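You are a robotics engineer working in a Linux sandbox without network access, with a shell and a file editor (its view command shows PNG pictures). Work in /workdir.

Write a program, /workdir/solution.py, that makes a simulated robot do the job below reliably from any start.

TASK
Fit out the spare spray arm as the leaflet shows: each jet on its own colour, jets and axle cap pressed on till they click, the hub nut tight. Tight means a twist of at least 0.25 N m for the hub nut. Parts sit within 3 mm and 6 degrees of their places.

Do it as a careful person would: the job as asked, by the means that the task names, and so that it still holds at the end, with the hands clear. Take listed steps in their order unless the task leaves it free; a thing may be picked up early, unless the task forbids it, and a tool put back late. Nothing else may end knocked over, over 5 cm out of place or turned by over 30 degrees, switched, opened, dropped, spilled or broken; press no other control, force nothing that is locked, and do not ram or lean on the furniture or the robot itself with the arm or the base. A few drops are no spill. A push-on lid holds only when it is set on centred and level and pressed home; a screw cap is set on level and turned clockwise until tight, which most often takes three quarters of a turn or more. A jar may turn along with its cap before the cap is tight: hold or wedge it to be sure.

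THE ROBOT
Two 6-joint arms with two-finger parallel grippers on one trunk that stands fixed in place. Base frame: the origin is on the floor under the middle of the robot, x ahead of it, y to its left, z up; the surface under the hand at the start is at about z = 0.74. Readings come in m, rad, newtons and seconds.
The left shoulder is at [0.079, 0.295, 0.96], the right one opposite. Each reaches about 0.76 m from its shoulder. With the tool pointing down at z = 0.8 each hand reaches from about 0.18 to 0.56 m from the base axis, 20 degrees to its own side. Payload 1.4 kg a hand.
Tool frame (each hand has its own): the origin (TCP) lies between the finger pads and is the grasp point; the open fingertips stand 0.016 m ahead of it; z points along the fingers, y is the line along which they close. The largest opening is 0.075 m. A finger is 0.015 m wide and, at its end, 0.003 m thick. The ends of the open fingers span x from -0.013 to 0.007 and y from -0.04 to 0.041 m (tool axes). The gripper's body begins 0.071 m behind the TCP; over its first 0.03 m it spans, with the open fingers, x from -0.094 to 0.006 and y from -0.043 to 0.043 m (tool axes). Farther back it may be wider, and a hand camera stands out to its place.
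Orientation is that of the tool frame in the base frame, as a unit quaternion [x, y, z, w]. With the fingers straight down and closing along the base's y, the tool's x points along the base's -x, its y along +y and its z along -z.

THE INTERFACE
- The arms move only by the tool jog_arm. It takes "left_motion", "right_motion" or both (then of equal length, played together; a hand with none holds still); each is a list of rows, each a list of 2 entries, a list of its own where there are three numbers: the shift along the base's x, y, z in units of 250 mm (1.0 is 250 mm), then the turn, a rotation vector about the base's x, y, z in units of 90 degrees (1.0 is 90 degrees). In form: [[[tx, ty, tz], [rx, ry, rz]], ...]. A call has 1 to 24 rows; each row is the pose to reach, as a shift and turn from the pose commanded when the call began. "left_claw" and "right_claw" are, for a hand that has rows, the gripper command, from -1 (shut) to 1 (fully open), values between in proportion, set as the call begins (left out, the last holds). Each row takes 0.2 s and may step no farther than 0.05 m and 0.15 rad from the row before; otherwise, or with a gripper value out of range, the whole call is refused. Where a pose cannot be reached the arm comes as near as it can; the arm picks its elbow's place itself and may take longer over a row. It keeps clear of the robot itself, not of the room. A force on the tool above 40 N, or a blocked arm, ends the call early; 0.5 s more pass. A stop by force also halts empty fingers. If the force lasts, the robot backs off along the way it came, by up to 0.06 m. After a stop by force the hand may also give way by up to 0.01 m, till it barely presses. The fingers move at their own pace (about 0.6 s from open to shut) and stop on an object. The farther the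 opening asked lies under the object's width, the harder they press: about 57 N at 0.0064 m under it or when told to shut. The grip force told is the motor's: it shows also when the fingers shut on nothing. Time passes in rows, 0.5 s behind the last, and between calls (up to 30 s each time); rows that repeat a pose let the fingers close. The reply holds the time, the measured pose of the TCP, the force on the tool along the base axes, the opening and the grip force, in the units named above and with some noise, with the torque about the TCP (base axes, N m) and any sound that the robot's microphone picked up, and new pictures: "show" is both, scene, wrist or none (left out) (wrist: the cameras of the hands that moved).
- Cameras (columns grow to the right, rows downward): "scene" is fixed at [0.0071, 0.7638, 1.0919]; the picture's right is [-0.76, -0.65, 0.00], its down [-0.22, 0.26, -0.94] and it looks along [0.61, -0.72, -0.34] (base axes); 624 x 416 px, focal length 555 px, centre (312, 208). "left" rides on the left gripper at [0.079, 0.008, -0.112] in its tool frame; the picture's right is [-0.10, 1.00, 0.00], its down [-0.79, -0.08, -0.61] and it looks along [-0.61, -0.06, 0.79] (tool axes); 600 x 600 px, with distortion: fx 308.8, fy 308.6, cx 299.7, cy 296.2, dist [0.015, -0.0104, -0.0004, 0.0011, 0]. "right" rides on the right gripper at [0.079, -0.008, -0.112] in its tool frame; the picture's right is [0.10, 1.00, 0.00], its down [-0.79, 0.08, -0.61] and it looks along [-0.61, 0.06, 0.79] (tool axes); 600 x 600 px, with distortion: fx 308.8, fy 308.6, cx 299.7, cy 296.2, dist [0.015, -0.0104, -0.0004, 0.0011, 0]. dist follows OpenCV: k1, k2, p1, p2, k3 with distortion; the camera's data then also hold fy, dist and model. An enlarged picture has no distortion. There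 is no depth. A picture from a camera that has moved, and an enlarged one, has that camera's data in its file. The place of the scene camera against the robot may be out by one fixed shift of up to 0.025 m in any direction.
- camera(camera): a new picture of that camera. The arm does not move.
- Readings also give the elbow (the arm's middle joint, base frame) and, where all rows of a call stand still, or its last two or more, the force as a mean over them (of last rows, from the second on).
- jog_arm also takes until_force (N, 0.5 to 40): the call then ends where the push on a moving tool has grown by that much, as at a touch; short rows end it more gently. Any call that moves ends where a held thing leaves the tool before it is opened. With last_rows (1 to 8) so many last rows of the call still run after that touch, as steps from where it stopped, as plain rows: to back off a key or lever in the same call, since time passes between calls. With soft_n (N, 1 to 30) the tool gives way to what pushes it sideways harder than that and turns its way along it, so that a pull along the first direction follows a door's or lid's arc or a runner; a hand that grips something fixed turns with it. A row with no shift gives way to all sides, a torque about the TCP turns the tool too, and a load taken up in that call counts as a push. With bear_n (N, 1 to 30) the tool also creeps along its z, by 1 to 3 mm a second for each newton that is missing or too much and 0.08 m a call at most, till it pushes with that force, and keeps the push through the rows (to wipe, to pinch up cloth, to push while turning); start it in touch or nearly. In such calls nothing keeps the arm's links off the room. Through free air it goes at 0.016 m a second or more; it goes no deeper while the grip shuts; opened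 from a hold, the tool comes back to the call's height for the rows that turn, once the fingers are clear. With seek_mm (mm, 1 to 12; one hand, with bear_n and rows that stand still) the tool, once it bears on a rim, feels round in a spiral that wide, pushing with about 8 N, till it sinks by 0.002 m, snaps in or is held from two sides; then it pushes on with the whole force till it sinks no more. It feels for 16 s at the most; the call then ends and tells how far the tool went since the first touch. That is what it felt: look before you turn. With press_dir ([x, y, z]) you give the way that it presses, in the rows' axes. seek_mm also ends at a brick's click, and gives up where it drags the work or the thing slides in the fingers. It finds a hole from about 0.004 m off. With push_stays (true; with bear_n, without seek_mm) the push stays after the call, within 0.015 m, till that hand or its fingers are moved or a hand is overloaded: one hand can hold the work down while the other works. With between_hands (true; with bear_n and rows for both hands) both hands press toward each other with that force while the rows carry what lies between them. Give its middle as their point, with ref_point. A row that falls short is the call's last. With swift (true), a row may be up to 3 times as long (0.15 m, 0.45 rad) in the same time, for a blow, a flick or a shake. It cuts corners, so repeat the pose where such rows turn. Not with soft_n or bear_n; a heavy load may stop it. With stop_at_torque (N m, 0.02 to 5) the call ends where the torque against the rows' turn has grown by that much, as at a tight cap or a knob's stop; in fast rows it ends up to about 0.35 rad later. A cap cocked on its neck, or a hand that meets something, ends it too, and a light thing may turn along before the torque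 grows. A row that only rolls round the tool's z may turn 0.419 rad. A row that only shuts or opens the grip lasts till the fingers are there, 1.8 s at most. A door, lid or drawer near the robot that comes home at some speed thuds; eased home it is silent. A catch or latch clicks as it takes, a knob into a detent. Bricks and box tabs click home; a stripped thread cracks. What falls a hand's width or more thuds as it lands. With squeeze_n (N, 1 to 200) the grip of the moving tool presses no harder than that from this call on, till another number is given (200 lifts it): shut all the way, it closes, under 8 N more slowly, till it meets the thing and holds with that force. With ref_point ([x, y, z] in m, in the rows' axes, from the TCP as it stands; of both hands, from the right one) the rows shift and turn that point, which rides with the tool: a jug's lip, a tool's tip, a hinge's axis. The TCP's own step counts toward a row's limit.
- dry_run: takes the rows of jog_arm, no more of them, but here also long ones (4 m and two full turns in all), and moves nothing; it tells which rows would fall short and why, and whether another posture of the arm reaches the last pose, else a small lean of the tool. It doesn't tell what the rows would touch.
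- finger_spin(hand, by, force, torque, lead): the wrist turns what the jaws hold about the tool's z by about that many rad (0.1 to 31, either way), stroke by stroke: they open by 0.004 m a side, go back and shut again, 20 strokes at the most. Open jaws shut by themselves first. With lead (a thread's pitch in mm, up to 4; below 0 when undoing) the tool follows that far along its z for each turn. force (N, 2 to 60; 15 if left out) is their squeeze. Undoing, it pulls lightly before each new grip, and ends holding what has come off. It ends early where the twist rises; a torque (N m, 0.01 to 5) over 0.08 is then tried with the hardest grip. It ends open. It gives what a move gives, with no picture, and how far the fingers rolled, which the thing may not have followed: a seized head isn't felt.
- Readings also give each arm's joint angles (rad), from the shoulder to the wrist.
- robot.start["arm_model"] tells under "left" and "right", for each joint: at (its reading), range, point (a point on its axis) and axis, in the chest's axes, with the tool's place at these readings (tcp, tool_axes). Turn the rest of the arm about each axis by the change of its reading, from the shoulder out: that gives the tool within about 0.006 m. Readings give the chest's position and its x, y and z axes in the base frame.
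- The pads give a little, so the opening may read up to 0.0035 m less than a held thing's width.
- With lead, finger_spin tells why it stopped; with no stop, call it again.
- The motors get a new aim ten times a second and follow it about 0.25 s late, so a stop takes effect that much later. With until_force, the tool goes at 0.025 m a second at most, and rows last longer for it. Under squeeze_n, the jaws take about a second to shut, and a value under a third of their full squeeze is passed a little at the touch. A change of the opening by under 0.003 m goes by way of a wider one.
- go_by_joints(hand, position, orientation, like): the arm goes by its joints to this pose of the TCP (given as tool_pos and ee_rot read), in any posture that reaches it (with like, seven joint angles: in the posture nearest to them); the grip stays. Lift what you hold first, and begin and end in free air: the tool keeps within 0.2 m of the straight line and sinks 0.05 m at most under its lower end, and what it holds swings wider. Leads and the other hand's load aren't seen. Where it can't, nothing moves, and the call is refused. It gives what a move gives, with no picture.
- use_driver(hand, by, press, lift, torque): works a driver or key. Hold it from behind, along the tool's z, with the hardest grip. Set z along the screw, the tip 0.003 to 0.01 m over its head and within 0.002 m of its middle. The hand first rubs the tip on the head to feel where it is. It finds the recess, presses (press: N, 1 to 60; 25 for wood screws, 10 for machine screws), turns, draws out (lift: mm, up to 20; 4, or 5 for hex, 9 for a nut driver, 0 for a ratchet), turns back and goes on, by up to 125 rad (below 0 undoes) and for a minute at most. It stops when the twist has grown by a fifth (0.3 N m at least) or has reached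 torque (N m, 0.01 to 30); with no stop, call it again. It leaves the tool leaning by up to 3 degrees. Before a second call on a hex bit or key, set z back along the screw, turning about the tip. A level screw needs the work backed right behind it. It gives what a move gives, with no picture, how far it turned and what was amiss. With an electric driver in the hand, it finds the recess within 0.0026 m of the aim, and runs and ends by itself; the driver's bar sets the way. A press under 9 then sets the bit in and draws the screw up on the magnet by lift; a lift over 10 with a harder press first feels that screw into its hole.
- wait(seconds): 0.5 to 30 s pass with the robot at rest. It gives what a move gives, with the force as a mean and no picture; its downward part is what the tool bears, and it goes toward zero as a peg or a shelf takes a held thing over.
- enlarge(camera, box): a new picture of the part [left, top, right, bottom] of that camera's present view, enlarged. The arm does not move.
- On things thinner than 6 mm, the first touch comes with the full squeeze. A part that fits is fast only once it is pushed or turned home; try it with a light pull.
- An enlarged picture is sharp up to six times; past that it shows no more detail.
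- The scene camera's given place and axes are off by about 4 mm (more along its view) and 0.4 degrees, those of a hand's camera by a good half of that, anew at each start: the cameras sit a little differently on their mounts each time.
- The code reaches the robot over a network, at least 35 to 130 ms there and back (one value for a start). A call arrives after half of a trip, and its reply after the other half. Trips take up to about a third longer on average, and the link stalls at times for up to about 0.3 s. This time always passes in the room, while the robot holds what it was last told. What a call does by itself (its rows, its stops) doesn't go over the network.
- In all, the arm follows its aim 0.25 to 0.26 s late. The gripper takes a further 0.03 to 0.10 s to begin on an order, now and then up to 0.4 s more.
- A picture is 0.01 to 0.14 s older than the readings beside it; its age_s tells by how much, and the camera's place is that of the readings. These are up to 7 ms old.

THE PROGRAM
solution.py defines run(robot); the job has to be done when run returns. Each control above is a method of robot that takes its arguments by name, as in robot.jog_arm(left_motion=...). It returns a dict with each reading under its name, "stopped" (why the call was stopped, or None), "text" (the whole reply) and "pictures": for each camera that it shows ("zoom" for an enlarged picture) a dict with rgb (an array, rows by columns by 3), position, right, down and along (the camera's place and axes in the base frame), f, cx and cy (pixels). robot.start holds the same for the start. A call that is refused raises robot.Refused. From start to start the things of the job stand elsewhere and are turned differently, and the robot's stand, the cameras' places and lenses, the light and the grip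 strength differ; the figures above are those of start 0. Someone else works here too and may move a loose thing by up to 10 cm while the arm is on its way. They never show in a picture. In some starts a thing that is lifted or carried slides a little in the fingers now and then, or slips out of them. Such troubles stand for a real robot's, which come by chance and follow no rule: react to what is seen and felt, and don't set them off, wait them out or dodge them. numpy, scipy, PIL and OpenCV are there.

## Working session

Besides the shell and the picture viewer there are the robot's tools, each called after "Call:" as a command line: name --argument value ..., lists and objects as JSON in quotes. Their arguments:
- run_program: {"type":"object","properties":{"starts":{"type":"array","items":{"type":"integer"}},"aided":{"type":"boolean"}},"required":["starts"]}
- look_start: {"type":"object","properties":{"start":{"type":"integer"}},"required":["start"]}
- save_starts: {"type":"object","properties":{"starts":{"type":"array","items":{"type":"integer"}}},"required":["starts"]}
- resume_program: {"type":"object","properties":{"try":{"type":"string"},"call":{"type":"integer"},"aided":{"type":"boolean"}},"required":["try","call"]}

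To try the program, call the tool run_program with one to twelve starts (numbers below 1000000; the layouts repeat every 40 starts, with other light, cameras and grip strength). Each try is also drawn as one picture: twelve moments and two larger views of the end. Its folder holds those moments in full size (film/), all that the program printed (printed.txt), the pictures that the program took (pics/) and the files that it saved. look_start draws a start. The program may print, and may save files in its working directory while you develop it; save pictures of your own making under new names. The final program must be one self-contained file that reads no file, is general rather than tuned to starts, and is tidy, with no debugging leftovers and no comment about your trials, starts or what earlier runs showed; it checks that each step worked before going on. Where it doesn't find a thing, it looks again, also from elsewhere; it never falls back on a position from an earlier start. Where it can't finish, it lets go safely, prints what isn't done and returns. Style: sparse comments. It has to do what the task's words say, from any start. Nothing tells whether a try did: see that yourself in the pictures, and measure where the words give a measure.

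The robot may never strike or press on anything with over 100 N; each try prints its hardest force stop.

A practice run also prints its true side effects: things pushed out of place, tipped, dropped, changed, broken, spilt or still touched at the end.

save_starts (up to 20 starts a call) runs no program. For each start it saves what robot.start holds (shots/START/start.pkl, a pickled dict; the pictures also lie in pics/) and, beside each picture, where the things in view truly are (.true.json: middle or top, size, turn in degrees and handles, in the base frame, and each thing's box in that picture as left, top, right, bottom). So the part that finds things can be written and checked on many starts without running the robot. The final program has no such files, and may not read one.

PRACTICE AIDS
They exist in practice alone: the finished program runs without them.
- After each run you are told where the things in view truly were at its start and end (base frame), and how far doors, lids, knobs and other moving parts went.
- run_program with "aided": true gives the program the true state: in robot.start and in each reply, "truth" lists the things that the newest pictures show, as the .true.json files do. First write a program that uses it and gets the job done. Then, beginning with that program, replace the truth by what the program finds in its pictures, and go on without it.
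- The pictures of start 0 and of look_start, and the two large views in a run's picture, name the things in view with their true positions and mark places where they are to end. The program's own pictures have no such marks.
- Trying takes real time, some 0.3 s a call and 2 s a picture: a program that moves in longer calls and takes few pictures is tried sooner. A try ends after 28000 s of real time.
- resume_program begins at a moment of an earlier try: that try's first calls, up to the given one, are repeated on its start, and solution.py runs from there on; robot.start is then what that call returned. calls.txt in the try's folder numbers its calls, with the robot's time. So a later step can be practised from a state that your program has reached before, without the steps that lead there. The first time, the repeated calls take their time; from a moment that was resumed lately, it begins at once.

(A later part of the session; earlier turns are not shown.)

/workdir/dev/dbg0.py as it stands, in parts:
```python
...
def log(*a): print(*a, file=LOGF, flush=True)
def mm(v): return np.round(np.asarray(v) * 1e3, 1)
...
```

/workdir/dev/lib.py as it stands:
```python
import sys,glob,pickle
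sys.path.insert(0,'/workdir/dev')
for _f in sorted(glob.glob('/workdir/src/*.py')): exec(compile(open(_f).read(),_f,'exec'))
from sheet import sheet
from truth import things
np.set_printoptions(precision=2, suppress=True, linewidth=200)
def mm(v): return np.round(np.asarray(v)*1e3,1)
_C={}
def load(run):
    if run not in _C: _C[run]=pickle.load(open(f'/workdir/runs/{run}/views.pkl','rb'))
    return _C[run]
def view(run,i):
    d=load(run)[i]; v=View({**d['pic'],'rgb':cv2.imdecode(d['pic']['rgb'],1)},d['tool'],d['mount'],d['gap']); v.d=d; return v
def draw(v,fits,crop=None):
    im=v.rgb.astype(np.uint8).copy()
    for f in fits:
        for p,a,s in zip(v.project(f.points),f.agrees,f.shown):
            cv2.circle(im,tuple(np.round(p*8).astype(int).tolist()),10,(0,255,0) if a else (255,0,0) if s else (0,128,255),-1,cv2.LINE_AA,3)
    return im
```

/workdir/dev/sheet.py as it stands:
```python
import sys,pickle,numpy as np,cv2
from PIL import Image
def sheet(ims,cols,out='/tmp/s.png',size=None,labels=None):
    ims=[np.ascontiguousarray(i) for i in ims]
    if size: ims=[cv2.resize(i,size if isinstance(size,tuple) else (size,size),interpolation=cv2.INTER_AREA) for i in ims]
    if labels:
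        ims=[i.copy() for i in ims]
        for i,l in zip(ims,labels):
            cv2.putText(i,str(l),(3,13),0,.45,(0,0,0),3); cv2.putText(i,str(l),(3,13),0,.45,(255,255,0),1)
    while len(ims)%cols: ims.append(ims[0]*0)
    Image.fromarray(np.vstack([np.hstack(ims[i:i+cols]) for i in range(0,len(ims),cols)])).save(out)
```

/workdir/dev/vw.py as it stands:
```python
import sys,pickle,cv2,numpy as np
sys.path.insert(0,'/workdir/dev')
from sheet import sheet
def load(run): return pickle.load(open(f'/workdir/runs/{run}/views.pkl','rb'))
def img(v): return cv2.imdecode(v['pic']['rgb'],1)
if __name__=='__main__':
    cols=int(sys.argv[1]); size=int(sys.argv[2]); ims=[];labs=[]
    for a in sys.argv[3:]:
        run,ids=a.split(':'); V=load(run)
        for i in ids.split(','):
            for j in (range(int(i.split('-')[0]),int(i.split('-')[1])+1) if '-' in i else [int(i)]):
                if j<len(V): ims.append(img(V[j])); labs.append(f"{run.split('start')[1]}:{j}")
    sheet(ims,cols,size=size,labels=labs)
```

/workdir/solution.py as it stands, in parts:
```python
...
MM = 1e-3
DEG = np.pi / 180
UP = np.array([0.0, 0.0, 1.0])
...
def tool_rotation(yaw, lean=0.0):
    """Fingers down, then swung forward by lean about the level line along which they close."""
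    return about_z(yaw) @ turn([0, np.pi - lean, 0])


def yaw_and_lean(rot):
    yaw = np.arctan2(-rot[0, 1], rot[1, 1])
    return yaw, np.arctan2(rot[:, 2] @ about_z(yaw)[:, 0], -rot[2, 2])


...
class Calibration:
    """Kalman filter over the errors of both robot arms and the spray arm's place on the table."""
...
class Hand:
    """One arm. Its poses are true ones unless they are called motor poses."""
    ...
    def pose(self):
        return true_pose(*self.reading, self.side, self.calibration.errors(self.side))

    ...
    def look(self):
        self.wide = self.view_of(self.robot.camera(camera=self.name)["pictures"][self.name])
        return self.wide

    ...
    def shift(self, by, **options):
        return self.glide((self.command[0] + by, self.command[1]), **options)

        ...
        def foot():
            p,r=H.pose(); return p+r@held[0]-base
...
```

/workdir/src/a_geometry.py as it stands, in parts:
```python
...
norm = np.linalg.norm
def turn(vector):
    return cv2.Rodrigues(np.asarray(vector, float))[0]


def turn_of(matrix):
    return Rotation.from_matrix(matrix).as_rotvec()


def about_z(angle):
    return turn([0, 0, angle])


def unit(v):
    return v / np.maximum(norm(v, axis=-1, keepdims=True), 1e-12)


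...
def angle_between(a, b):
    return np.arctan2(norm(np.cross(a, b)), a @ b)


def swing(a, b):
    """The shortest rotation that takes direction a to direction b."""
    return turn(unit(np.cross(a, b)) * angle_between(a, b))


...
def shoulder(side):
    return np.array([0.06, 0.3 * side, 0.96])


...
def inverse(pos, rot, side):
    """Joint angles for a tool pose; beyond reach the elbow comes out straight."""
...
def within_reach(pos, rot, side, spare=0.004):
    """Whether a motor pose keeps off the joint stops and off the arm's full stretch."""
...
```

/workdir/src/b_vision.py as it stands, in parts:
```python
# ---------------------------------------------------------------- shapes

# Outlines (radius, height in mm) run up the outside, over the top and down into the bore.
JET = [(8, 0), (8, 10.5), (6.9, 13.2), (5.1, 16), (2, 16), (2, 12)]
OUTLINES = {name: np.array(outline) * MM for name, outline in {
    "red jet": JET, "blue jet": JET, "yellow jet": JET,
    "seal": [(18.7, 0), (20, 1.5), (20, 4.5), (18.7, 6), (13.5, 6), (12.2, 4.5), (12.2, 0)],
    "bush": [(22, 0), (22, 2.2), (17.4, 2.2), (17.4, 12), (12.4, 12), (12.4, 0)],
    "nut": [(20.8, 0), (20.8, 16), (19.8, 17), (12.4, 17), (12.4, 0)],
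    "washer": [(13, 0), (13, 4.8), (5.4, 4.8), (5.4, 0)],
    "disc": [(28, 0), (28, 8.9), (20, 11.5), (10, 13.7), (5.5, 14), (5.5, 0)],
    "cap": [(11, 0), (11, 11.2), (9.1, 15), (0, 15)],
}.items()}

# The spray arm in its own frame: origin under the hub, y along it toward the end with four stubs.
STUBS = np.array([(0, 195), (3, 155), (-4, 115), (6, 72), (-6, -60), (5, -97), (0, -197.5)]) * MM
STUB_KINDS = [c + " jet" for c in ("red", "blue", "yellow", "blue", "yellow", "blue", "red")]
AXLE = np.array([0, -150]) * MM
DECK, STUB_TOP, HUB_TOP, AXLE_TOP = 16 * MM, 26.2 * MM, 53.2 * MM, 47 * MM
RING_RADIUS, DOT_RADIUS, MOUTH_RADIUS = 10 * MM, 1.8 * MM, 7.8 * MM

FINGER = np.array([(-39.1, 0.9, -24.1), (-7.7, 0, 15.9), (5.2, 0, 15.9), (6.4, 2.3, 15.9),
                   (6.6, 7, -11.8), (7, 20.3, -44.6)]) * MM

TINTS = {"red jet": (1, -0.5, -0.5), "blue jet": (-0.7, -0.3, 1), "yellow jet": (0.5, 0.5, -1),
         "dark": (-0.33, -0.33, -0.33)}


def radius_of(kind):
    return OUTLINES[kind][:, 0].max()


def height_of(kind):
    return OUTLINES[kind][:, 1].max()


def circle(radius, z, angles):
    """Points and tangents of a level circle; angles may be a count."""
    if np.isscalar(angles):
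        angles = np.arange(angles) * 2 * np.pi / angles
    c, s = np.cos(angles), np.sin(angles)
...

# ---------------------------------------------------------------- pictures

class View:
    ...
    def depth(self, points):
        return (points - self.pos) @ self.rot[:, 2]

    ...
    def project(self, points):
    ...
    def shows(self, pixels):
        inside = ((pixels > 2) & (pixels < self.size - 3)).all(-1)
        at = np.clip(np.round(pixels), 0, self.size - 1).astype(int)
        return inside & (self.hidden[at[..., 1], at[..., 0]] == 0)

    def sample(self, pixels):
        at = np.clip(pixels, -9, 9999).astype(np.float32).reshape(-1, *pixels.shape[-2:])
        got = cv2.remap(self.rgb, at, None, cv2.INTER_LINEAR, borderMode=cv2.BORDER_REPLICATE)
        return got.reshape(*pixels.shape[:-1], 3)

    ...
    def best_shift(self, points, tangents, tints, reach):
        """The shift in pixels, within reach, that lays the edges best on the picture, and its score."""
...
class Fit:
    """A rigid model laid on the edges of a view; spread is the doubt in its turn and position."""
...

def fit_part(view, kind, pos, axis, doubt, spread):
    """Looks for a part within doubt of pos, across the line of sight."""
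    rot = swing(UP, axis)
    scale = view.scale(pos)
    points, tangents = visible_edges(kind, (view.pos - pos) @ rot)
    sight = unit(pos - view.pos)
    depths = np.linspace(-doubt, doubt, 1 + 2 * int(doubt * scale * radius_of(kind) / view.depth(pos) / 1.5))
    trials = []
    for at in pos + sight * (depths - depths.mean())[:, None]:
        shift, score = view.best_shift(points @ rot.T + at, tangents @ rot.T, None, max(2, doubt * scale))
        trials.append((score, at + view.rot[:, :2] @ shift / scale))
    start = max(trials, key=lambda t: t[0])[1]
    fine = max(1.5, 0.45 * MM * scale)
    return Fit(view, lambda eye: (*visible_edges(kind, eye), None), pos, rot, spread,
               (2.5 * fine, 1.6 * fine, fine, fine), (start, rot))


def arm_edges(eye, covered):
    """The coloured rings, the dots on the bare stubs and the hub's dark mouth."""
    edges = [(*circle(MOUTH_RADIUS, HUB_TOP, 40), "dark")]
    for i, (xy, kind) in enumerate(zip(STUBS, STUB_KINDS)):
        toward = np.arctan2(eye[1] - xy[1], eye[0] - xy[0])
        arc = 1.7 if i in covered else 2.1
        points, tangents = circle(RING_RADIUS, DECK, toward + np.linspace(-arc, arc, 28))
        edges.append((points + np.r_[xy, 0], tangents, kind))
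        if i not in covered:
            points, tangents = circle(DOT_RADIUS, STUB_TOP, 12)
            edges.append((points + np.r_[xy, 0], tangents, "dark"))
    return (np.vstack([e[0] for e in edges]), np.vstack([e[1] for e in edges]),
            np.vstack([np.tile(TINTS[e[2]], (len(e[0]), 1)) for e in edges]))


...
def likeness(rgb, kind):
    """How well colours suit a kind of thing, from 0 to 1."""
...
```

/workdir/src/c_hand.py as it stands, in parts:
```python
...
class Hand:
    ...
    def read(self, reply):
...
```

```bash
cd /workdir && cat > dev/e6.py <<'E'
def go(robot):
    cal=Calibration(); L=Hand(robot,'left',cal); R=Hand(robot,'right',cal)
    L.go(np.array([.56,.2,.88]),tool_rotation(0,55*DEG))
    R.go(np.array([.40,-.03,.9]),tool_rotation(60*DEG,45*DEG)); R.look(); log('L',L.reading)
    cv2.imwrite('my_scene.png',robot.camera(camera='scene')['pictures']['scene']['rgb'][...,::-1])
    R.go(np.array([.3,-.2,.95]),tool_rotation(0,0))
    for lean in (30,45,55,65,75):
        rot=tool_rotation(0,lean*DEG); L.go(np.array([.64,.32,.88]),rot)
        low=max(15.9*np.cos(lean*DEG)+6.4*np.sin(lean*DEG),79.5*np.sin(lean*DEG)-111.5*np.cos(lean*DEG)+30)*MM
        L.go(np.array([.64,.32,.74+low+.025]),rot)
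        for k in range(30):
            L.shift(-UP*.003)
            if (L.reading[0]-L.command[0])[2]>.0065: break
        log('LEAN',lean,yaw_and_lean(L.pose()[1])[1]/DEG,mm(L.pose()[0]),L.force,L.moment); L.look()
        s=robot.start['pictures']['scene']; d=L.reading[0]-rot[:,2]*.08-s['position']; u=np.array([d@s['right'],d@s['down']])/(d@s['along'])*s['f']+[s['cx'],s['cy']]
        u=np.clip(u,[135,90],[489,326]); cv2.imwrite(f'my_{lean}.png',robot.enlarge(camera='scene',box=[int(x) for x in np.r_[u-[135,90],u+[135,90]]])['pictures']['zoom']['rgb'][...,::-1])
        L.shift(UP*.05)
E
cat src/[abc]_*.py dev/dbg0.py dev/e6.py > solution.py
```

```text
(no output)
```

Call:
run_program --starts '[8]' --aided true

```text
start 8: the program ran to its end; ended at 85 s after 99 calls; force stops 0; side effects: none; picture: runs/010_start8/film.png
truly, at the start (base frame, m): spare spray arm middle [0.373, -0.021, 0.766], turned -90.0 degrees; hub seal middle [0.315, 0.283, 0.755], turned -93.0 degrees; bearing bush middle [0.388, 0.332, 0.75], turned -47.0 degrees; thrust washer middle [0.396, -0.343, 0.754], turned -86.0 degrees; spray disc middle [0.575, -0.364, 0.747], turned -55.0 degrees; red spray jet middle [0.224, 0.169, 0.748], turned 31.0 degrees; blue spray jet middle [0.188, 0.102, 0.748], turned -153.0 degrees; yellow spray jet middle [0.506, -0.246, 0.748], turned 47.0 degrees; blue spray jet middle [0.195, 0.206, 0.748], turned 139.0 degrees; yellow spray jet middle [0.484, 0.192, 0.748], turned -78.0 degrees; blue spray jet middle [0.228, -0.29, 0.748], turned -148.0 degrees; red spray jet middle [0.309, 0.441, 0.748], turned 178.0 degrees; hub nut middle [0.46, 0.293, 0.752], turned -36.0 degrees; axle cap middle [0.475, -0.397, 0.752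], turned -64.0 degrees; grey narrow tray middle [0.352, 0.317, 0.747], turned -93.0 degrees; beige narrow tray middle [0.359, -0.384, 0.747], turned -86.0 degrees
truly, at the end (base frame, m): spare spray arm middle [0.373, -0.021, 0.766], turned -90.0 degrees; hub seal middle [0.319, 0.283, 0.755], turned -93.0 degrees; bearing bush middle [0.393, 0.332, 0.75], turned -47.0 degrees; thrust washer middle [0.396, -0.343, 0.754], turned -86.0 degrees; spray disc middle [0.575, -0.364, 0.747], turned -55.0 degrees; red spray jet middle [0.224, 0.169, 0.748], turned 31.0 degrees; yellow spray jet middle [0.506, -0.246, 0.748], turned 47.0 degrees; yellow spray jet middle [0.484, 0.192, 0.748], turned -78.0 degrees; blue spray jet middle [0.228, -0.29, 0.748], turned -148.0 degrees; red spray jet middle [0.309, 0.441, 0.748], turned 178.0 degrees; hub nut middle [0.465, 0.293, 0.752], turned -36.0 degrees; axle cap middle [0.475, -0.397, 0.752], turned -64.0 degrees; beige narrow tray middle [0.359, -0.384, 0.747], turned -86.0 degrees; grey narrow tray middle [0.356, 0.317, 0.747], turned -93.0 degrees; spray arm leaflet middle [0.657, -0.019, 0.873], turned -97.0 degrees; green glass cloth middle [0.334, 0.531, 0.764], its own corners [[0.379, 0.575, 0.743], [0.345, 0.47, 0.741], [0.392, 0.487, 0.773], [0.308, 0.642, 0.741]], 20% lying open
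```

```bash
cd /workdir && d=$(ls -d runs/*_start8 | tail -1) && grep -B3 LEAN $d/log.txt | sed 's/  */ /g' | cut -c1-170; tail -3 $d/log.txt | cut -c1-200; python3 - <<E
import sys; sys.path.insert(0,'dev')
from vw import *
V=load('$d'.split('/')[1])
ims=[cv2.imread('$d/my_%d.png'%l)[...,::-1] for l in (30,45,55,65,75)]+[img(V[2])[100:500]]
sheet(ims,3,size=(525,350))
E
```

```text
 l 21.6 n 1 true [638.4 320.1 749. ] lag [-1.1 0.1 2.9] [0. 0.3 0.3] F [-14. -0.8 4.9] M [ 0.14 -0.07 0.03] gap 74.9 0.0 
 l 22.4 n 1 true [638.1 320.7 747.8] lag [-1.4 0.7 4.7] [0.2 0.3 0.3] F [-10.3 -1.2 8.2] M [ 0.23 -0.02 0.09] gap 74.9 0.1 
 l 23.2 n 1 true [638. 321.4 747.1] lag [-1.5 1.4 7. ] [0.4 0.4 0.5] F [-13.2 -0.7 11.3] M [ 0.33 -0.05 0.12] gap 74.9 0.1 
LEAN 30 29.576075008275836 [638. 321.4 747.1] [-13.2 -0.7 11.3] [ 0.33 -0.05 0.12]
--
 l 37.1 n 1 true [640.3 319.6 749.4] lag [ 0.6 -0.4 4.5] [-0.2 -0.3 -0. ] F [ 4. 1.7 -0.5] M [ 0.02 0.11 -0.01] gap 74.9 0.0 
 l 38.0 n 1 true [640.5 319.7 748. ] lag [ 0.8 -0.3 6. ] [-0. -0.2 -0.1] F [-0.8 0.6 4.1] M [0.11 0.14 0.02] gap 74.9 0.0 
 l 38.9 n 1 true [640.4 319.9 746.9] lag [ 0.7 -0.1 7.9] [-0.1 -0.2 -0. ] F [-5.4 -0.2 8.6] M [0.22 0.11 0.14] gap 74.9 0.0 
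LEAN 45 45.25203471057562 [640.4 319.9 746.9] [-5.4 -0.2 8.6] [0.22 0.11 0.14]
--
 l 53.4 n 1 true [639.5 319.3 761.3] lag [-0.3 -0.7 3.8] [-0. -0. -0.3] F [-7.4 -0.5 6.5] M [-0.01 0.42 -0.11] gap 74.9 0.1 
 l 54.2 n 1 true [639.3 319.9 760.3] lag [-0.5 -0.1 5.8] [-0. -0. -0.3] F [-6.4 -0.1 7.8] M [0.01 0.9 0.01] gap 74.9 0.1 
 l 55.0 n 1 true [639.8 319.1 759.2] lag [ 0. -0.9 7.7] [-0. -0.2 -0.3] F [-0.4 0.4 11.7] M [ 0.05 1.97 -0.05] gap 74.9 0.1 
LEAN 55 55.21867617769502 [639.8 319.1 759.2] [-0.4 0.4 11.7] [ 0.05 1.97 -0.05]
--
 l 68.7 n 1 true [639.9 318.6 788.2] lag [ 0. -1.4 4. ] [-0.1 -0.3 -0.4] F [-4.9 0.1 4. ] M [ 0.07 0.19 -0.03] gap 74.9 0.1 
 l 69.5 n 1 true [639.9 319. 786.1] lag [ 0. -1. 4.9] [-0. -0.2 -0.3] F [-6.2 0.8 8.3] M [0.01 0.97 0.06] gap 74.9 0.0 
 l 70.4 n 1 true [641.8 318.6 786.1] lag [ 1.9 -1.4 7.9] [-0.1 -0.7 -0.4] F [-6. 0.8 10.4] M [0.06 1.42 0. ] gap 74.9 0.0 
LEAN 65 65.77376053712672 [641.8 318.6 786.1] [-6. 0.8 10.4] [0.06 1.42 0. ]
--
 l 81.9 n 1 true [640.3 319.5 816.1] lag [ 0.5 -0.5 2.9] [-0.1 -0.1 -0.3] F [-4.7 0.2 3.6] M [-0.01 0.1 -0.01] gap 74.9 0.1 
 l 82.7 n 1 true [640.8 319.2 814.8] lag [ 1. -0.8 4.6] [-0.1 -0.3 -0.3] F [-3.4 -0.3 4.3] M [-0.01 0.56 0.04] gap 74.9 0.1 
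 l 83.6 n 1 true [641.5 319.5 815.1] lag [ 1.6 -0.5 7.9] [-0.1 -0.8 -0.3] F [-4.8 -1.4 8.2] M [0.02 0.9 0.03] gap 74.9 0.0 
LEAN 75 75.81736512392212 [641.5 319.5 815.1] [-4.8 -1.4 8.2] [0.02 0.9 0.03]
    l 83.6 n 1 true [641.5 319.5 815.1] lag [ 1.6 -0.5  7.9] [-0.1 -0.8 -0.3] F [-4.8 -1.4  8.2] M [0.02 0.9  0.03] gap 74.9 0.0   
LEAN 75 75.81736512392212 [641.5 319.5 815.1] [-4.8 -1.4  8.2] [0.02 0.9  0.03]
    l 84.8 n 2 true [642.  318.5 861.2] lag [ 1.9 -1.5  4.5] [-0.1 -0.8 -0.3] F [ 5.7  0.4 -4.1] M [ 0.02 -0.07 -0.02] gap 74.9 0.0   
```

View /tmp/s.png

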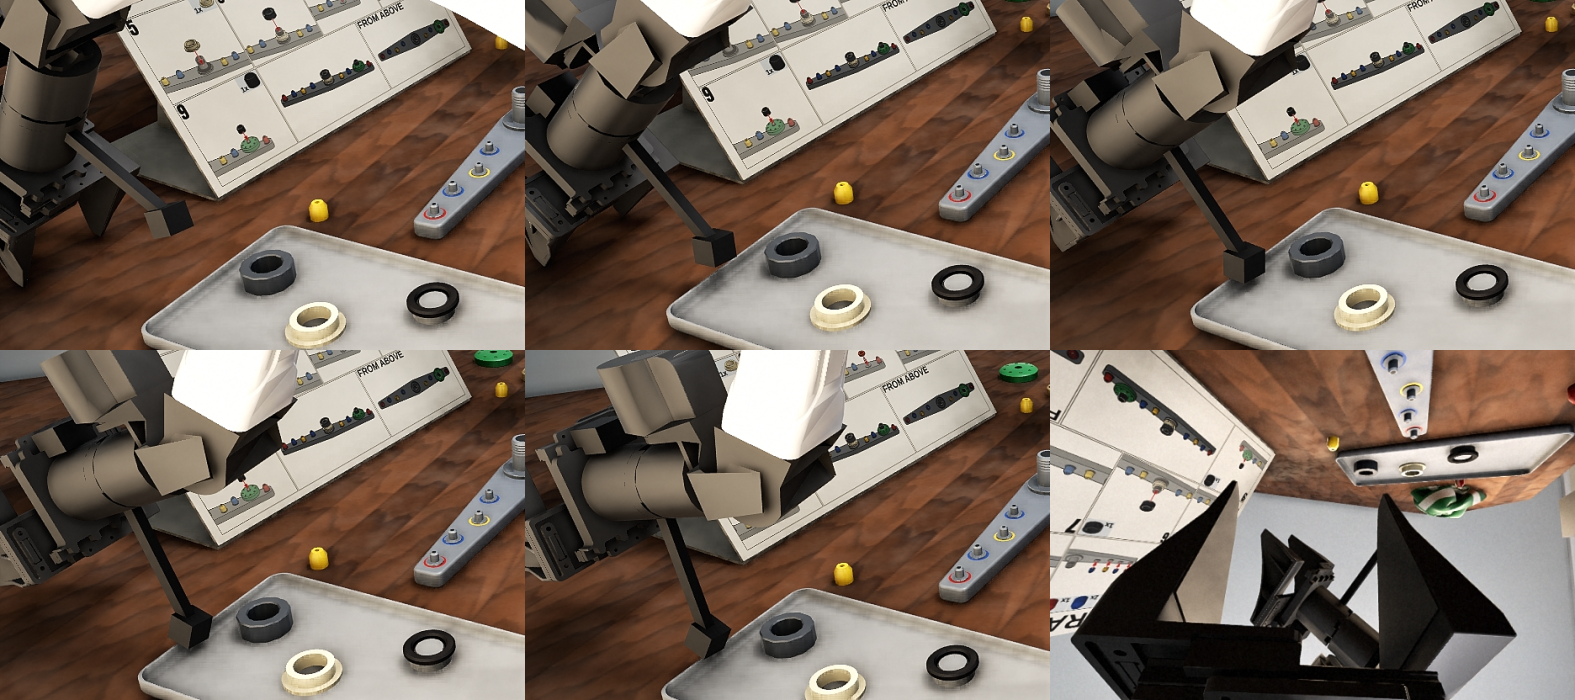

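```bash
cd /workdir
python3 - <<'E'
s=open('src/b_vision.py').read()
pic=s[s.index('# ---------------------------------------------------------------- pictures'):]
open('src/b_shapes.py','w').write('''# ---------------------------------------------------------------- shapes

def circle(radius, z, angles):
    """Points and tangents of a level circle; angles may be a count."""
    if np.isscalar(angles):
        angles = np.arange(angles) * 2 * np.pi / angles
    c, s = np.cos(angles), np.sin(angles)
    return np.stack([radius * c, radius * s, z + 0 * c], 1), np.stack([-s, c, 0 * c], 1)


class Shape:
    """A round part. Its outline of (radius, height) in mm runs up the outside and down the bore.

    It is gripped across width, with the fingertips bite above its foot.
    """

    def __init__(self, outline, width, bite, rough=0.0, reversible=False):
        self.outline = np.array(outline) * MM
        self.faces = np.roll(self.outline, -1, 0) - self.outline
        self.radius, self.height = self.outline.max(0)
        self.bore = self.outline[:, 0].min()
        self.lip = np.flatnonzero(self.outline[:, 1] == self.height)[-1]
        self.width, self.bite, self.rough, self.reversible = width * MM, bite * MM, rough * MM, reversible
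        corners = np.round(self.outline * 1e4).astype(np.int32)
        self.section = cv2.erode(cv2.fillPoly(np.zeros((200, 300), np.uint8), [corners], 1, offset=(0, 10)),
                                 np.ones((5, 5)))

    def covers(self, points, eye):
        """Which points the part hides from eye, all in its own frame."""
        rays = unit(eye - points)
        nearest = ((self.height / 2 * UP - points) * rays).sum(1, keepdims=True)
        steps = nearest + np.linspace(-1, 1, 70) * np.hypot(self.radius, self.height / 2)
        along = points[:, None] + rays[:, None] * steps.clip(0.5 * MM)[..., None]
        rows, columns = along[..., 2] * 1e4 + 10.5, np.hypot(along[..., 0], along[..., 1]) * 1e4 + 0.5
        return self.section[rows.clip(0, 199).astype(int), columns.clip(0, 299).astype(int)].any(1)

    def facing(self, i, eye, angles):
        toward = eye[0] * np.cos(angles) + eye[1] * np.sin(angles)
        return self.faces[i, 1] * (toward - self.outline[i, 0]) > self.faces[i, 0] * (eye[2] - self.outline[i, 1])

    def edges(self, eye, bore=True):
        """Points and tangents of the silhouettes and creases that show from eye."""
        far, heading = np.hypot(eye[0], eye[1]), np.arctan2(eye[1], eye[0])
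        edges = []
        for i in range(len(self.outline) if bore else self.lip):
            (r, z), (dr, dz) = self.outline[i], self.faces[i]
            count = max(12, int(64 * r / self.radius)) if r else 0
            angles = heading + np.linspace(0, 2 * np.pi, count, endpoint=False)
            below, above = self.facing(i - 1, eye, angles), self.facing(i, eye, angles)
            sharp = unit(self.faces[i]) @ unit(self.faces[i - 1]) < 0.6
            edges.append(circle(r, z, angles[(below ^ above) | (below & sharp)]))
            graze = (r + dr * (eye[2] - z) / dz) / far if dz > 2 * MM else 1
            if abs(graze) < 1:
                steps = max(1, int(10 * dz / self.radius))
                t = (np.arange(steps)[:, None] + 0.5) / steps
                for a in heading + np.arccos(graze), heading - np.arccos(graze):
                    along = about_z(a) @ [dr, 0, dz]
                    edges.append((about_z(a) @ [r, 0, z] + t * along, unit(along) + 0 * t))
        points, tangents = (np.vstack(e) for e in zip(*edges))
        seen = ~self.covers(points, eye)
        return points[seen], tangents[seen]

    def skin(self, eye):
        """Points on the outer faces that show from eye."""
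        points = []
        for i, (r, z) in enumerate(self.outline + self.faces / 2):
            if i < self.lip or self.faces[i, 0] > 0 == z:
                angles = np.linspace(0, 2 * np.pi, 2 + int(80 * r * norm(self.faces[i]) / self.radius**2))
                points.append(circle(r, z, angles[self.facing(i, eye, angles)])[0])
        return np.vstack(points)

    def hull(self, pos, axis):
        points = np.vstack([circle(r, z, 16)[0] for r, z in self.outline[:self.lip]])
        return points @ swing(UP, axis).T + pos


JET = Shape([(8, 0), (8, 10.5), (6.9, 13.2), (5.1, 16), (2, 16), (2, 9), (4.3, 9), (4.3, 0)], 16, 3)
SHAPES = {
    "red jet": JET, "blue jet": JET, "yellow jet": JET,
    "seal": Shape([(18.7, 0), (20, 1.5), (20, 4.5), (18.7, 6), (14, 6), (12.5, 4.5), (12.5, 1.5), (14, 0)],
                  40, -0.5, reversible=True),
    "bush": Shape([(22, 0), (22, 2.2), (17.4, 2.2), (17.4, 12), (12.4, 12), (12.4, 0)], 35, 4.5),
    "nut": Shape([(19.6, 0), (20.6, 1), (20.6, 16), (19.6, 17), (13.1, 17), (12.1, 16), (12.1, 1), (13.1, 0)],
                 42, 4.5, rough=0.5, reversible=True),
    "washer": Shape([(13, 0), (13, 4.8), (5.4, 4.8), (5.4, 0)], 26, -0.5, reversible=True),
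    "disc": Shape([(28, 0), (28, 8.9), (20, 11.5), (10, 13.7), (5.5, 14), (5.5, 0)], 56, 2),
    "cap": Shape([(11, 0), (11, 11.2), (9.1, 15), (0, 15), (0, 10), (3.9, 10), (3.9, 0)], 22, 3.5),
}

# The spray arm in its own frame: origin under the hub, y along it toward the end with four stubs.
STUBS = np.array([(0, 195), (3, 155), (-4, 115), (6, 72), (-6, -60), (5, -97), (0, -197.5)]) * MM
STUB_KINDS = [c + " jet" for c in ("red", "blue", "yellow", "blue", "yellow", "blue", "red")]
HUB, AXLE = np.zeros(2), np.array([0, -150]) * MM
DECK, STUB_TOP, HUB_TOP, AXLE_TOP = 16 * MM, 26.2 * MM, 53.2 * MM, 47 * MM
RING_RADIUS, DOT_RADIUS, MOUTH_RADIUS = 10 * MM, 1.8 * MM, 7.8 * MM

FINGER = np.array([(-39.1, 0.9, -24.1), (-7.7, 0, 15.9), (5.2, 0, 15.9), (6.4, 2.3, 15.9),
                   (6.6, 7, -11.8), (7, 20.3, -44.6)]) * MM

TINTS = {"red jet": (1, -0.5, -0.5), "blue jet": (-0.7, -0.3, 1), "yellow jet": (0.5, 0.5, -1),
         "dark": (-0.33, -0.33, -0.33)}


''')
a=pic.index('def fit_part'); b=pic.index('def arm_edges')
pic=pic[:a]+'''def fit_part(view, kind, pos, axis, doubt, spread, bore=True):
    """Looks for a part within doubt of pos; quality tells how well outline and colour agree."""
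    shape, rot, scale = SHAPES[kind], swing(UP, axis), view.scale(pos)
    points, tangents = shape.edges((view.pos - pos) @ rot, bore)
    sight = unit(pos - view.pos)
    deep = min(doubt, 3 * spread[5])
    depths = np.linspace(-deep, deep, 1 + 2 * int(deep * scale * shape.radius / view.depth(pos) / 1.5))
    trials = []
    for at in pos + sight * (depths - depths.mean())[:, None]:
        shift, score = view.best_shift(points @ rot.T + at, tangents @ rot.T, None, max(2, doubt * scale))
        trials.append((score, at + view.rot[:, :2] @ shift / scale))
    start = max(trials, key=lambda t: t[0])[1]
    fine = max(1.5, (0.45 * MM + shape.rough) * scale)
    fit = Fit(view, lambda eye: (*shape.edges(eye, bore), None), pos, rot, spread,
              (2.5 * fine, 1.6 * fine, fine, fine), (start, rot), max(0.35, shape.rough * scale))
    skin = view.project(shape.skin((view.pos - fit.pos) @ fit.rot) @ fit.rot.T + fit.pos)
    shown = view.shows(skin)
    fit.colour = likeness(view.sample(skin), kind) @ shown / max(shown.sum(), 1)
    fit.quality = fit.support * min(1, 1.4 * fit.colour) * min(1, 2 * fit.shown.mean())
    return fit


'''+pic[b:]
open('src/c_vision.py','w').write(pic)
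import os
os.remove('src/b_vision.py'); os.rename('src/c_hand.py','src/d_hand.py')
g=open('src/a_geometry.py').read()
g=g.replace('''    return turn(unit(np.cross(a, b)) * angle_between(a, b))''','''    return turn(unit(np.cross(a, b) + [1e-9, 0, 0]) * angle_between(a, b))''')
open('src/a_geometry.py','w').write(g)
E
cat > dev/e7.py <<'E'
def go(robot):
    cal=Calibration(); L=Hand(robot,'left',cal); R=Hand(robot,'right',cal)
    def pose(H,b,r,lean,z=.96):
        b=b*DEG*H.side; return (shoulder(H.side)+about_z(b)[:,0]*r)*[1,1,0]+UP*z,tool_rotation(b,lean*DEG)
    for H in (L,R): H.go(*pose(H,45,.3,0))
    for H in (L,R):
        for p in ((45,.36,-5),(30,.22,-22),(-30,.22,-22),(0,.36,-5),(-45,.36,-5),(-35,.5,10),(0,.5,10),(35,.5,10)):
            H.go(*pose(H,*p)); H.look()
        H.go(*pose(H,45,.3,0))
    for p,yaw,lean in (([.19,.25,.76],0,0),([.19,.25,.76],-80,0),([.19,.25,.76],0,-25),([.23,.25,.76],0,0),([.2,.1,.76],-55,0),([.2,.1,.76],0,0),([.2,.1,.83],0,0),([.755,.3,.76],0,55),([.762,.3,.76],0,55),([.768,.3,.76],0,55),([.3,-.35,.9],-70,50)):
        p=np.array(p); r=tool_rotation(yaw*DEG,lean*DEG)
        d=robot.dry_run(left_motion=[[((p-L.command[0])/.25).tolist(),(turn_of(r@L.command[1].T)*2/np.pi).tolist()]])
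        log('DRY',p,yaw,lean,within_reach(p,r,1,0),inverse(p,r,1),{k:v for k,v in d.items() if k!='truth'})
E
cat src/[a-d]_*.py dev/dbg0.py dev/e7.py > solution.py; python3 - <<'E'
import pickle,numpy as np
for s in range(0,40,3):
    d=pickle.load(open(f'/workdir/shots/{s}/start.pkl','rb')); print(s,np.round(d['left_tool_pos'],2),np.round(d['right_tool_pos'],2),end=' | ')
E
```

```text
0 [0.33 0.22 0.96] [ 0.27 -0.04  0.96] | 3 [0.29 0.17 1.03] [ 0.31 -0.11  0.99] | 6 [0.32 0.23 0.99] [ 0.32 -0.1   0.96] | 9 [0.32 0.09 0.96] [ 0.34 -0.2   0.96] | 12 [0.33 0.27 0.96] [ 0.29 -0.41  0.96] | 15 [0.35 0.25 0.96] [ 0.28 -0.42  0.96] | 18 [0.31 0.11 0.96] [ 0.28 -0.18  1.02] | 21 [0.29 0.16 1.03] [ 0.28 -0.42  0.96] | 24 [0.27 0.45 1.02] [ 0.26 -0.47  0.96] | 27 [0.32 0.23 0.96] [ 0.29 -0.41  0.96] | 30 [0.32 0.11 0.96] [ 0.26 -0.47  0.96] | 33 [0.3  0.14 1.02] [ 0.3  -0.14  0.96] | 36 [0.31 0.13 0.96] [ 0.31 -0.12  1.  ] | 39 [0.27 0.45 0.96] [ 0.28 -0.17  1.02] | 
```

Call:
run_program --starts '[13,25,33,6,2]' --aided true

```text
start 13: the program ran to its end; ended at 44 s after 47 calls; force stops 0; side effects: none; picture: runs/011_start13/film.png
truly, at the start (base frame, m): spare spray arm middle [0.479, 0.014, 0.766], turned -90.0 degrees; hub seal middle [0.419, 0.313, 0.755], turned -90.0 degrees; bearing bush middle [0.418, 0.465, 0.746], turned -146.0 degrees; thrust washer middle [0.494, -0.283, 0.754], turned -90.0 degrees; spray disc middle [0.401, -0.211, 0.747], turned -43.0 degrees; red spray jet middle [0.58, 0.237, 0.748], turned 141.0 degrees; blue spray jet middle [0.626, 0.338, 0.748], turned -155.0 degrees; yellow spray jet middle [0.361, -0.172, 0.748], turned 9.0 degrees; blue spray jet middle [0.287, 0.495, 0.748], turned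 -68.0 degrees; yellow spray jet middle [0.639, 0.407, 0.748], turned -173.0 degrees; blue spray jet middle [0.655, -0.253, 0.748], turned 60.0 degrees; red spray jet middle [0.605, 0.17, 0.748], turned -80.0 degrees; hub nut middle [0.296, 0.151, 0.748], turned 158.0 degrees; axle cap middle [0.291, -0.214, 0.748], turned 69.0 degrees; grey narrow tray middle [0.454, 0.349, 0.747], turned -90.0 degrees; beige narrow tray middle [0.454, -0.321, 0.747], turned -90.0 degrees
truly, at the end (base frame, m): spare spray arm middle [0.479, 0.014, 0.766], turned -90.0 degrees; bearing bush middle [0.418, 0.465, 0.746], turned -146.0 degrees; thrust washer middle [0.494, -0.283, 0.754], turned -90.0 degrees; spray disc middle [0.401, -0.211, 0.747], turned -43.0 degrees; red spray jet middle [0.58, 0.237, 0.748], turned 141.0 degrees; blue spray jet middle [0.626, 0.338, 0.748], turned -155.0 degrees; yellow spray jet middle [0.361, -0.172, 0.748], turned 9.0 degrees; yellow spray jet middle [0.639, 0.407, 0.748], turned -173.0 degrees; blue spray jet middle [0.655, -0.253, 0.748], turned 60.0 degrees; red spray jet middle [0.605, 0.17, 0.748], turned -80.0 degrees; axle cap middle [0.291, -0.214, 0.748], turned 69.0 degrees; green glass cloth middle [0.441, 0.567, 0.764], its own corners [[0.485, 0.61, 0.743], [0.451, 0.505, 0.741], [0.498, 0.522, 0.773], [0.414, 0.677, 0.741]], 20% lying open; red tea towel middle [0.473, -0.513, 0.76], its own corners [[0.356, -0.518, 0.741], [0.448, -0.553, 0.741], [0.602, -0.462, 0.741], [0.509, -0.543, 0.774]], 17% lying open; grey narrow tray middle [0.454, 0.349, 0.747], turned -90.0 degrees; beige narrow tray middle [0.454, -0.321, 0.747], turned -90.0 degrees

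start 25: the program ran to its end; ended at 43 s after 47 calls; force stops 0; side effects: none; picture: runs/011_start25/film.png
truly, at the start (base frame, m): spare spray arm middle [0.515, -0.163, 0.766], turned -90.0 degrees; hub seal middle [0.454, 0.137, 0.755], turned -90.0 degrees; bearing bush middle [0.674, 0.072, 0.746], turned -174.0 degrees; thrust washer middle [0.529, -0.46, 0.754], turned -90.0 degrees; spray disc middle [0.42, -0.543, 0.751], turned -68.0 degrees; red spray jet middle [0.731, 0.227, 0.748], turned 167.0 degrees; blue spray jet middle [0.75, 0.117, 0.748], turned -3.0 degrees; yellow spray jet middle [0.621, -0.347, 0.748], turned 69.0 degrees; blue spray jet middle [0.581, 0.218, 0.752], turned -176.0 degrees; yellow spray jet middle [0.352, -0.044, 0.748], turned 83.0 degrees; blue spray jet middle [0.655, -0.401, 0.748], turned -176.0 degrees; red spray jet middle [0.328, 0.246, 0.748], turned 118.0 degrees; hub nut middle [0.332, 0.022, 0.748], turned -16.0 degrees; axle cap middle [0.337, -0.343, 0.748], turned -152.0 degrees; green glass cloth middle [0.476, 0.39, 0.764], its own corners [[0.521, 0.433, 0.743], [0.487, 0.328, 0.741], [0.533, 0.345, 0.773], [0.449, 0.5, 0.741]], 20% lying open; beige narrow tray middle [0.489, -0.498, 0.747], turned -90.0 degrees
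truly, at the end (base frame, m): spare spray arm middle [0.515, -0.163, 0.766], turned -90.0 degrees; hub seal middle [0.454, 0.137, 0.755], turned -90.0 degrees; bearing bush middle [0.674, 0.072, 0.746], turned -174.0 degrees; thrust washer middle [0.529, -0.46, 0.754], turned -90.0 degrees; spray disc middle [0.42, -0.543, 0.751], turned -68.0 degrees; red spray jet middle [0.731, 0.227, 0.748], turned 167.0 degrees; blue spray jet middle [0.75, 0.117, 0.748], turned -3.0 degrees; yellow spray jet middle [0.621, -0.347, 0.748], turned 69.0 degrees; blue spray jet middle [0.581, 0.218, 0.752], turned -176.0 degrees; yellow spray jet middle [0.352, -0.044, 0.748], turned 83.0 degrees; blue spray jet middle [0.655, -0.401, 0.748], turned -176.0 degrees; hub nut middle [0.332, 0.022, 0.748], turned -16.0 degrees; axle cap middle [0.337, -0.343, 0.748], turned -152.0 degrees; green glass cloth middle [0.476, 0.39, 0.764], its own corners [[0.521, 0.433, 0.743], [0.487, 0.328, 0.741], [0.533, 0.345, 0.773], [0.449, 0.5, 0.741]], 20% lying open; beige narrow tray middle [0.489, -0.498, 0.747], turned -90.0 degrees; red tea towel middle [0.509, -0.69, 0.76], its own corners [[0.392, -0.695, 0.741], [0.483, -0.73, 0.741], [0.637, -0.639, 0.741], [0.544, -0.72, 0.774]], 17% lying open

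start 33: the program ran to its end; ended at 45 s after 47 calls; force stops 0; side effects: none; picture: runs/011_start33/film.png
truly, at the start (base frame, m): spare spray arm middle [0.373, -0.092, 0.766], turned -90.0 degrees; hub seal middle [0.313, 0.207, 0.755], turned -90.0 degrees; bearing bush middle [0.497, 0.121, 0.746], turned 18.0 degrees; thrust washer middle [0.388, -0.389, 0.754], turned -90.0 degrees; spray disc middle [0.531, -0.37, 0.747], turned -151.0 degrees; red spray jet middle [0.232, 0.046, 0.748], turned 112.0 degrees; blue spray jet middle [0.437, 0.332, 0.748], turned -4.0 degrees; yellow spray jet middle [0.209, -0.477, 0.752], turned -159.0 degrees; blue spray jet middle [0.193, 0.358, 0.748], turned 142.0 degrees; yellow spray jet middle [0.272, 0.257, 0.752], turned -125.0 degrees; blue spray jet middle [0.541, -0.461, 0.748], turned -111.0 degrees; red spray jet middle [0.562, 0.184, 0.748], turned 115.0 degrees; hub nut middle [0.264, 0.11, 0.748], turned -132.0 degrees; axle cap middle [0.474, -0.322, 0.748], turned -8.0 degrees; grey narrow tray middle [0.348, 0.243, 0.747], turned -90.0 degrees; beige narrow tray middle [0.348, -0.427, 0.747], turned -90.0 degrees
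truly, at the end (base frame, m): spare spray arm middle [0.373, -0.092, 0.766], turned -90.0 degrees; thrust washer middle [0.388, -0.389, 0.754], turned -90.0 degrees; spray disc middle [0.531, -0.37, 0.747], turned -151.0 degrees; red spray jet middle [0.232, 0.046, 0.748], turned 112.0 degrees; blue spray jet middle [0.437, 0.332, 0.748], turned -4.0 degrees; yellow spray jet middle [0.209, -0.477, 0.752], turned -159.0 degrees; blue spray jet middle [0.541, -0.461, 0.748], turned -111.0 degrees; red spray jet middle [0.562, 0.184, 0.748], turned 115.0 degrees; hub nut middle [0.264, 0.11, 0.748], turned -132.0 degrees; axle cap middle [0.474, -0.322, 0.748], turned -8.0 degrees; green glass cloth middle [0.334, 0.46, 0.764], its own corners [[0.379, 0.504, 0.743], [0.345, 0.399, 0.741], [0.392, 0.416, 0.773], [0.308, 0.571, 0.741]], 20% lying open; beige narrow tray middle [0.348, -0.427, 0.747], turned -90.0 degrees; red tea towel middle [0.367, -0.619, 0.76], its own corners [[0.25, -0.624, 0.741], [0.342, -0.659, 0.741], [0.496, -0.568, 0.741], [0.403, -0.649, 0.774]], 17% lying open; grey narrow tray middle [0.348, 0.243, 0.747], turned -90.0 degrees

start 6: the program ran to its end; ended at 45 s after 47 calls; force stops 0; side effects: none; picture: runs/011_start6/film.png
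truly, at the start (base frame, m): spare spray arm middle [0.55, 0.014, 0.766], turned -90.0 degrees; hub seal middle [0.49, 0.313, 0.755], turned -90.0 degrees; bearing bush middle [0.433, 0.362, 0.75], turned -17.0 degrees; thrust washer middle [0.572, -0.304, 0.754], turned -88.0 degrees; spray disc middle [0.488, -0.341, 0.751], turned 151.0 degrees; red spray jet middle [0.631, 0.329, 0.752], turned -147.0 degrees; blue spray jet middle [0.391, 0.247, 0.748], turned -13.0 degrees; yellow spray jet middle [0.401, -0.189, 0.748], turned -54.0 degrees; blue spray jet middle [0.354, 0.279, 0.748], turned 160.0 degrees; yellow spray jet middle [0.736, 0.309, 0.748], turned 162.0 degrees; blue spray jet middle [0.43, -0.165, 0.748], turned 17.0 degrees; red spray jet middle [0.43, 0.185, 0.748], turned -130.0 degrees; hub nut middle [0.376, 0.16, 0.748], turned -123.0 degrees; axle cap middle [0.655, -0.303, 0.752], turned -51.0 degrees; grey narrow tray middle [0.525, 0.349, 0.747], turned -90.0 degrees; beige narrow tray middle [0.533, -0.344, 0.747], turned -88.0 degrees
truly, at the end (base frame, m): spare spray arm middle [0.55, 0.014, 0.766], turned -90.0 degrees; hub seal middle [0.49, 0.313, 0.755], turned -90.0 degrees; bearing bush middle [0.433, 0.362, 0.75], turned -17.0 degrees; thrust washer middle [0.572, -0.304, 0.754], turned -88.0 degrees; spray disc middle [0.488, -0.341, 0.751], turned 151.0 degrees; red spray jet middle [0.631, 0.329, 0.752], turned -147.0 degrees; blue spray jet middle [0.391, 0.247, 0.748], turned -13.0 degrees; yellow spray jet middle [0.401, -0.189, 0.748], turned -54.0 degrees; blue spray jet middle [0.354, 0.279, 0.748], turned 160.0 degrees; yellow spray jet middle [0.736, 0.309, 0.748], turned 162.0 degrees; blue spray jet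 middle [0.43, -0.165, 0.748], turned 17.0 degrees; red spray jet middle [0.43, 0.185, 0.748], turned -130.0 degrees; axle cap middle [0.655, -0.303, 0.752], turned -51.0 degrees; green glass cloth middle [0.511, 0.567, 0.764], its own corners [[0.556, 0.61, 0.743], [0.522, 0.505, 0.741], [0.569, 0.522, 0.773], [0.484, 0.677, 0.741]], 20% lying open; red tea towel middle [0.544, -0.513, 0.76], its own corners [[0.427, -0.518, 0.741], [0.519, -0.553, 0.741], [0.672, -0.462, 0.741], [0.58, -0.543, 0.774]], 17% lying open; grey narrow tray middle [0.525, 0.349, 0.747], turned -90.0 degrees

start 2: the program ran to its end; ended at 44 s after 47 calls; force stops 0; side effects: none; picture: runs/011_start2/film.png
truly, at the start (base frame, m): spare spray arm middle [0.443, -0.016, 0.766], turned -100.0 degrees; hub seal middle [0.384, 0.278, 0.755], turned -90.0 degrees; bearing bush middle [0.39, 0.42, 0.746], turned 44.0 degrees; thrust washer middle [0.472, -0.349, 0.754], turned -83.0 degrees; spray disc middle [0.333, -0.382, 0.751], turned -162.0 degrees; red spray jet middle [0.677, 0.385, 0.748], turned -141.0 degrees; blue spray jet middle [0.546, 0.372, 0.752], turned -105.0 degrees; yellow spray jet middle [0.537, -0.233, 0.748], turned -140.0 degrees; blue spray jet middle [0.238, 0.09, 0.748], turned -22.0 degrees; yellow spray jet middle [0.568, 0.198, 0.748], turned 167.0 degrees; blue spray jet middle [0.505, -0.4, 0.752], turned 45.0 degrees; red spray jet middle [0.268, 0.2, 0.748], turned 5.0 degrees; hub nut middle [0.445, 0.369, 0.752], turned -97.0 degrees; axle cap middle [0.321, -0.24, 0.748], turned -179.0 degrees; green glass cloth middle [0.405, 0.531, 0.764], its own corners [[0.45, 0.575, 0.743], [0.416, 0.47, 0.741], [0.463, 0.487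, 0.773], [0.378, 0.642, 0.741]], 20% lying open; grey narrow tray middle [0.419, 0.314, 0.747], turned -90.0 degrees
truly, at the end (base frame, m): spare spray arm middle [0.443, -0.016, 0.766], turned -100.0 degrees; hub seal middle [0.384, 0.278, 0.755], turned -90.0 degrees; bearing bush middle [0.39, 0.42, 0.746], turned 44.0 degrees; thrust washer middle [0.472, -0.349, 0.754], turned -83.0 degrees; spray disc middle [0.333, -0.382, 0.751], turned -162.0 degrees; red spray jet middle [0.677, 0.385, 0.748], turned -141.0 degrees; blue spray jet middle [0.546, 0.372, 0.752], turned -105.0 degrees; blue spray jet middle [0.238, 0.09, 0.748], turned -22.0 degrees; yellow spray jet middle [0.568, 0.198, 0.748], turned 167.0 degrees; blue spray jet middle [0.505, -0.4, 0.752], turned 45.0 degrees; red spray jet middle [0.268, 0.2, 0.748], turned 5.0 degrees; hub nut middle [0.445, 0.369, 0.752], turned -97.0 degrees; axle cap middle [0.321, -0.24, 0.748], turned -179.0 degrees; green glass cloth middle [0.405, 0.531, 0.764], its own corners [[0.45, 0.575, 0.743], [0.416, 0.47, 0.741], [0.463, 0.487, 0.773], [0.378, 0.642, 0.741]], 20% lying open; red tea towel middle [0.438, -0.549, 0.76], its own corners [[0.321, -0.554, 0.741], [0.413, -0.588, 0.741], [0.566, -0.497, 0.741], [0.474, -0.579, 0.774]], 17% lying open; beige narrow tray middle [0.437, -0.392, 0.747], turned -83.0 degrees
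```

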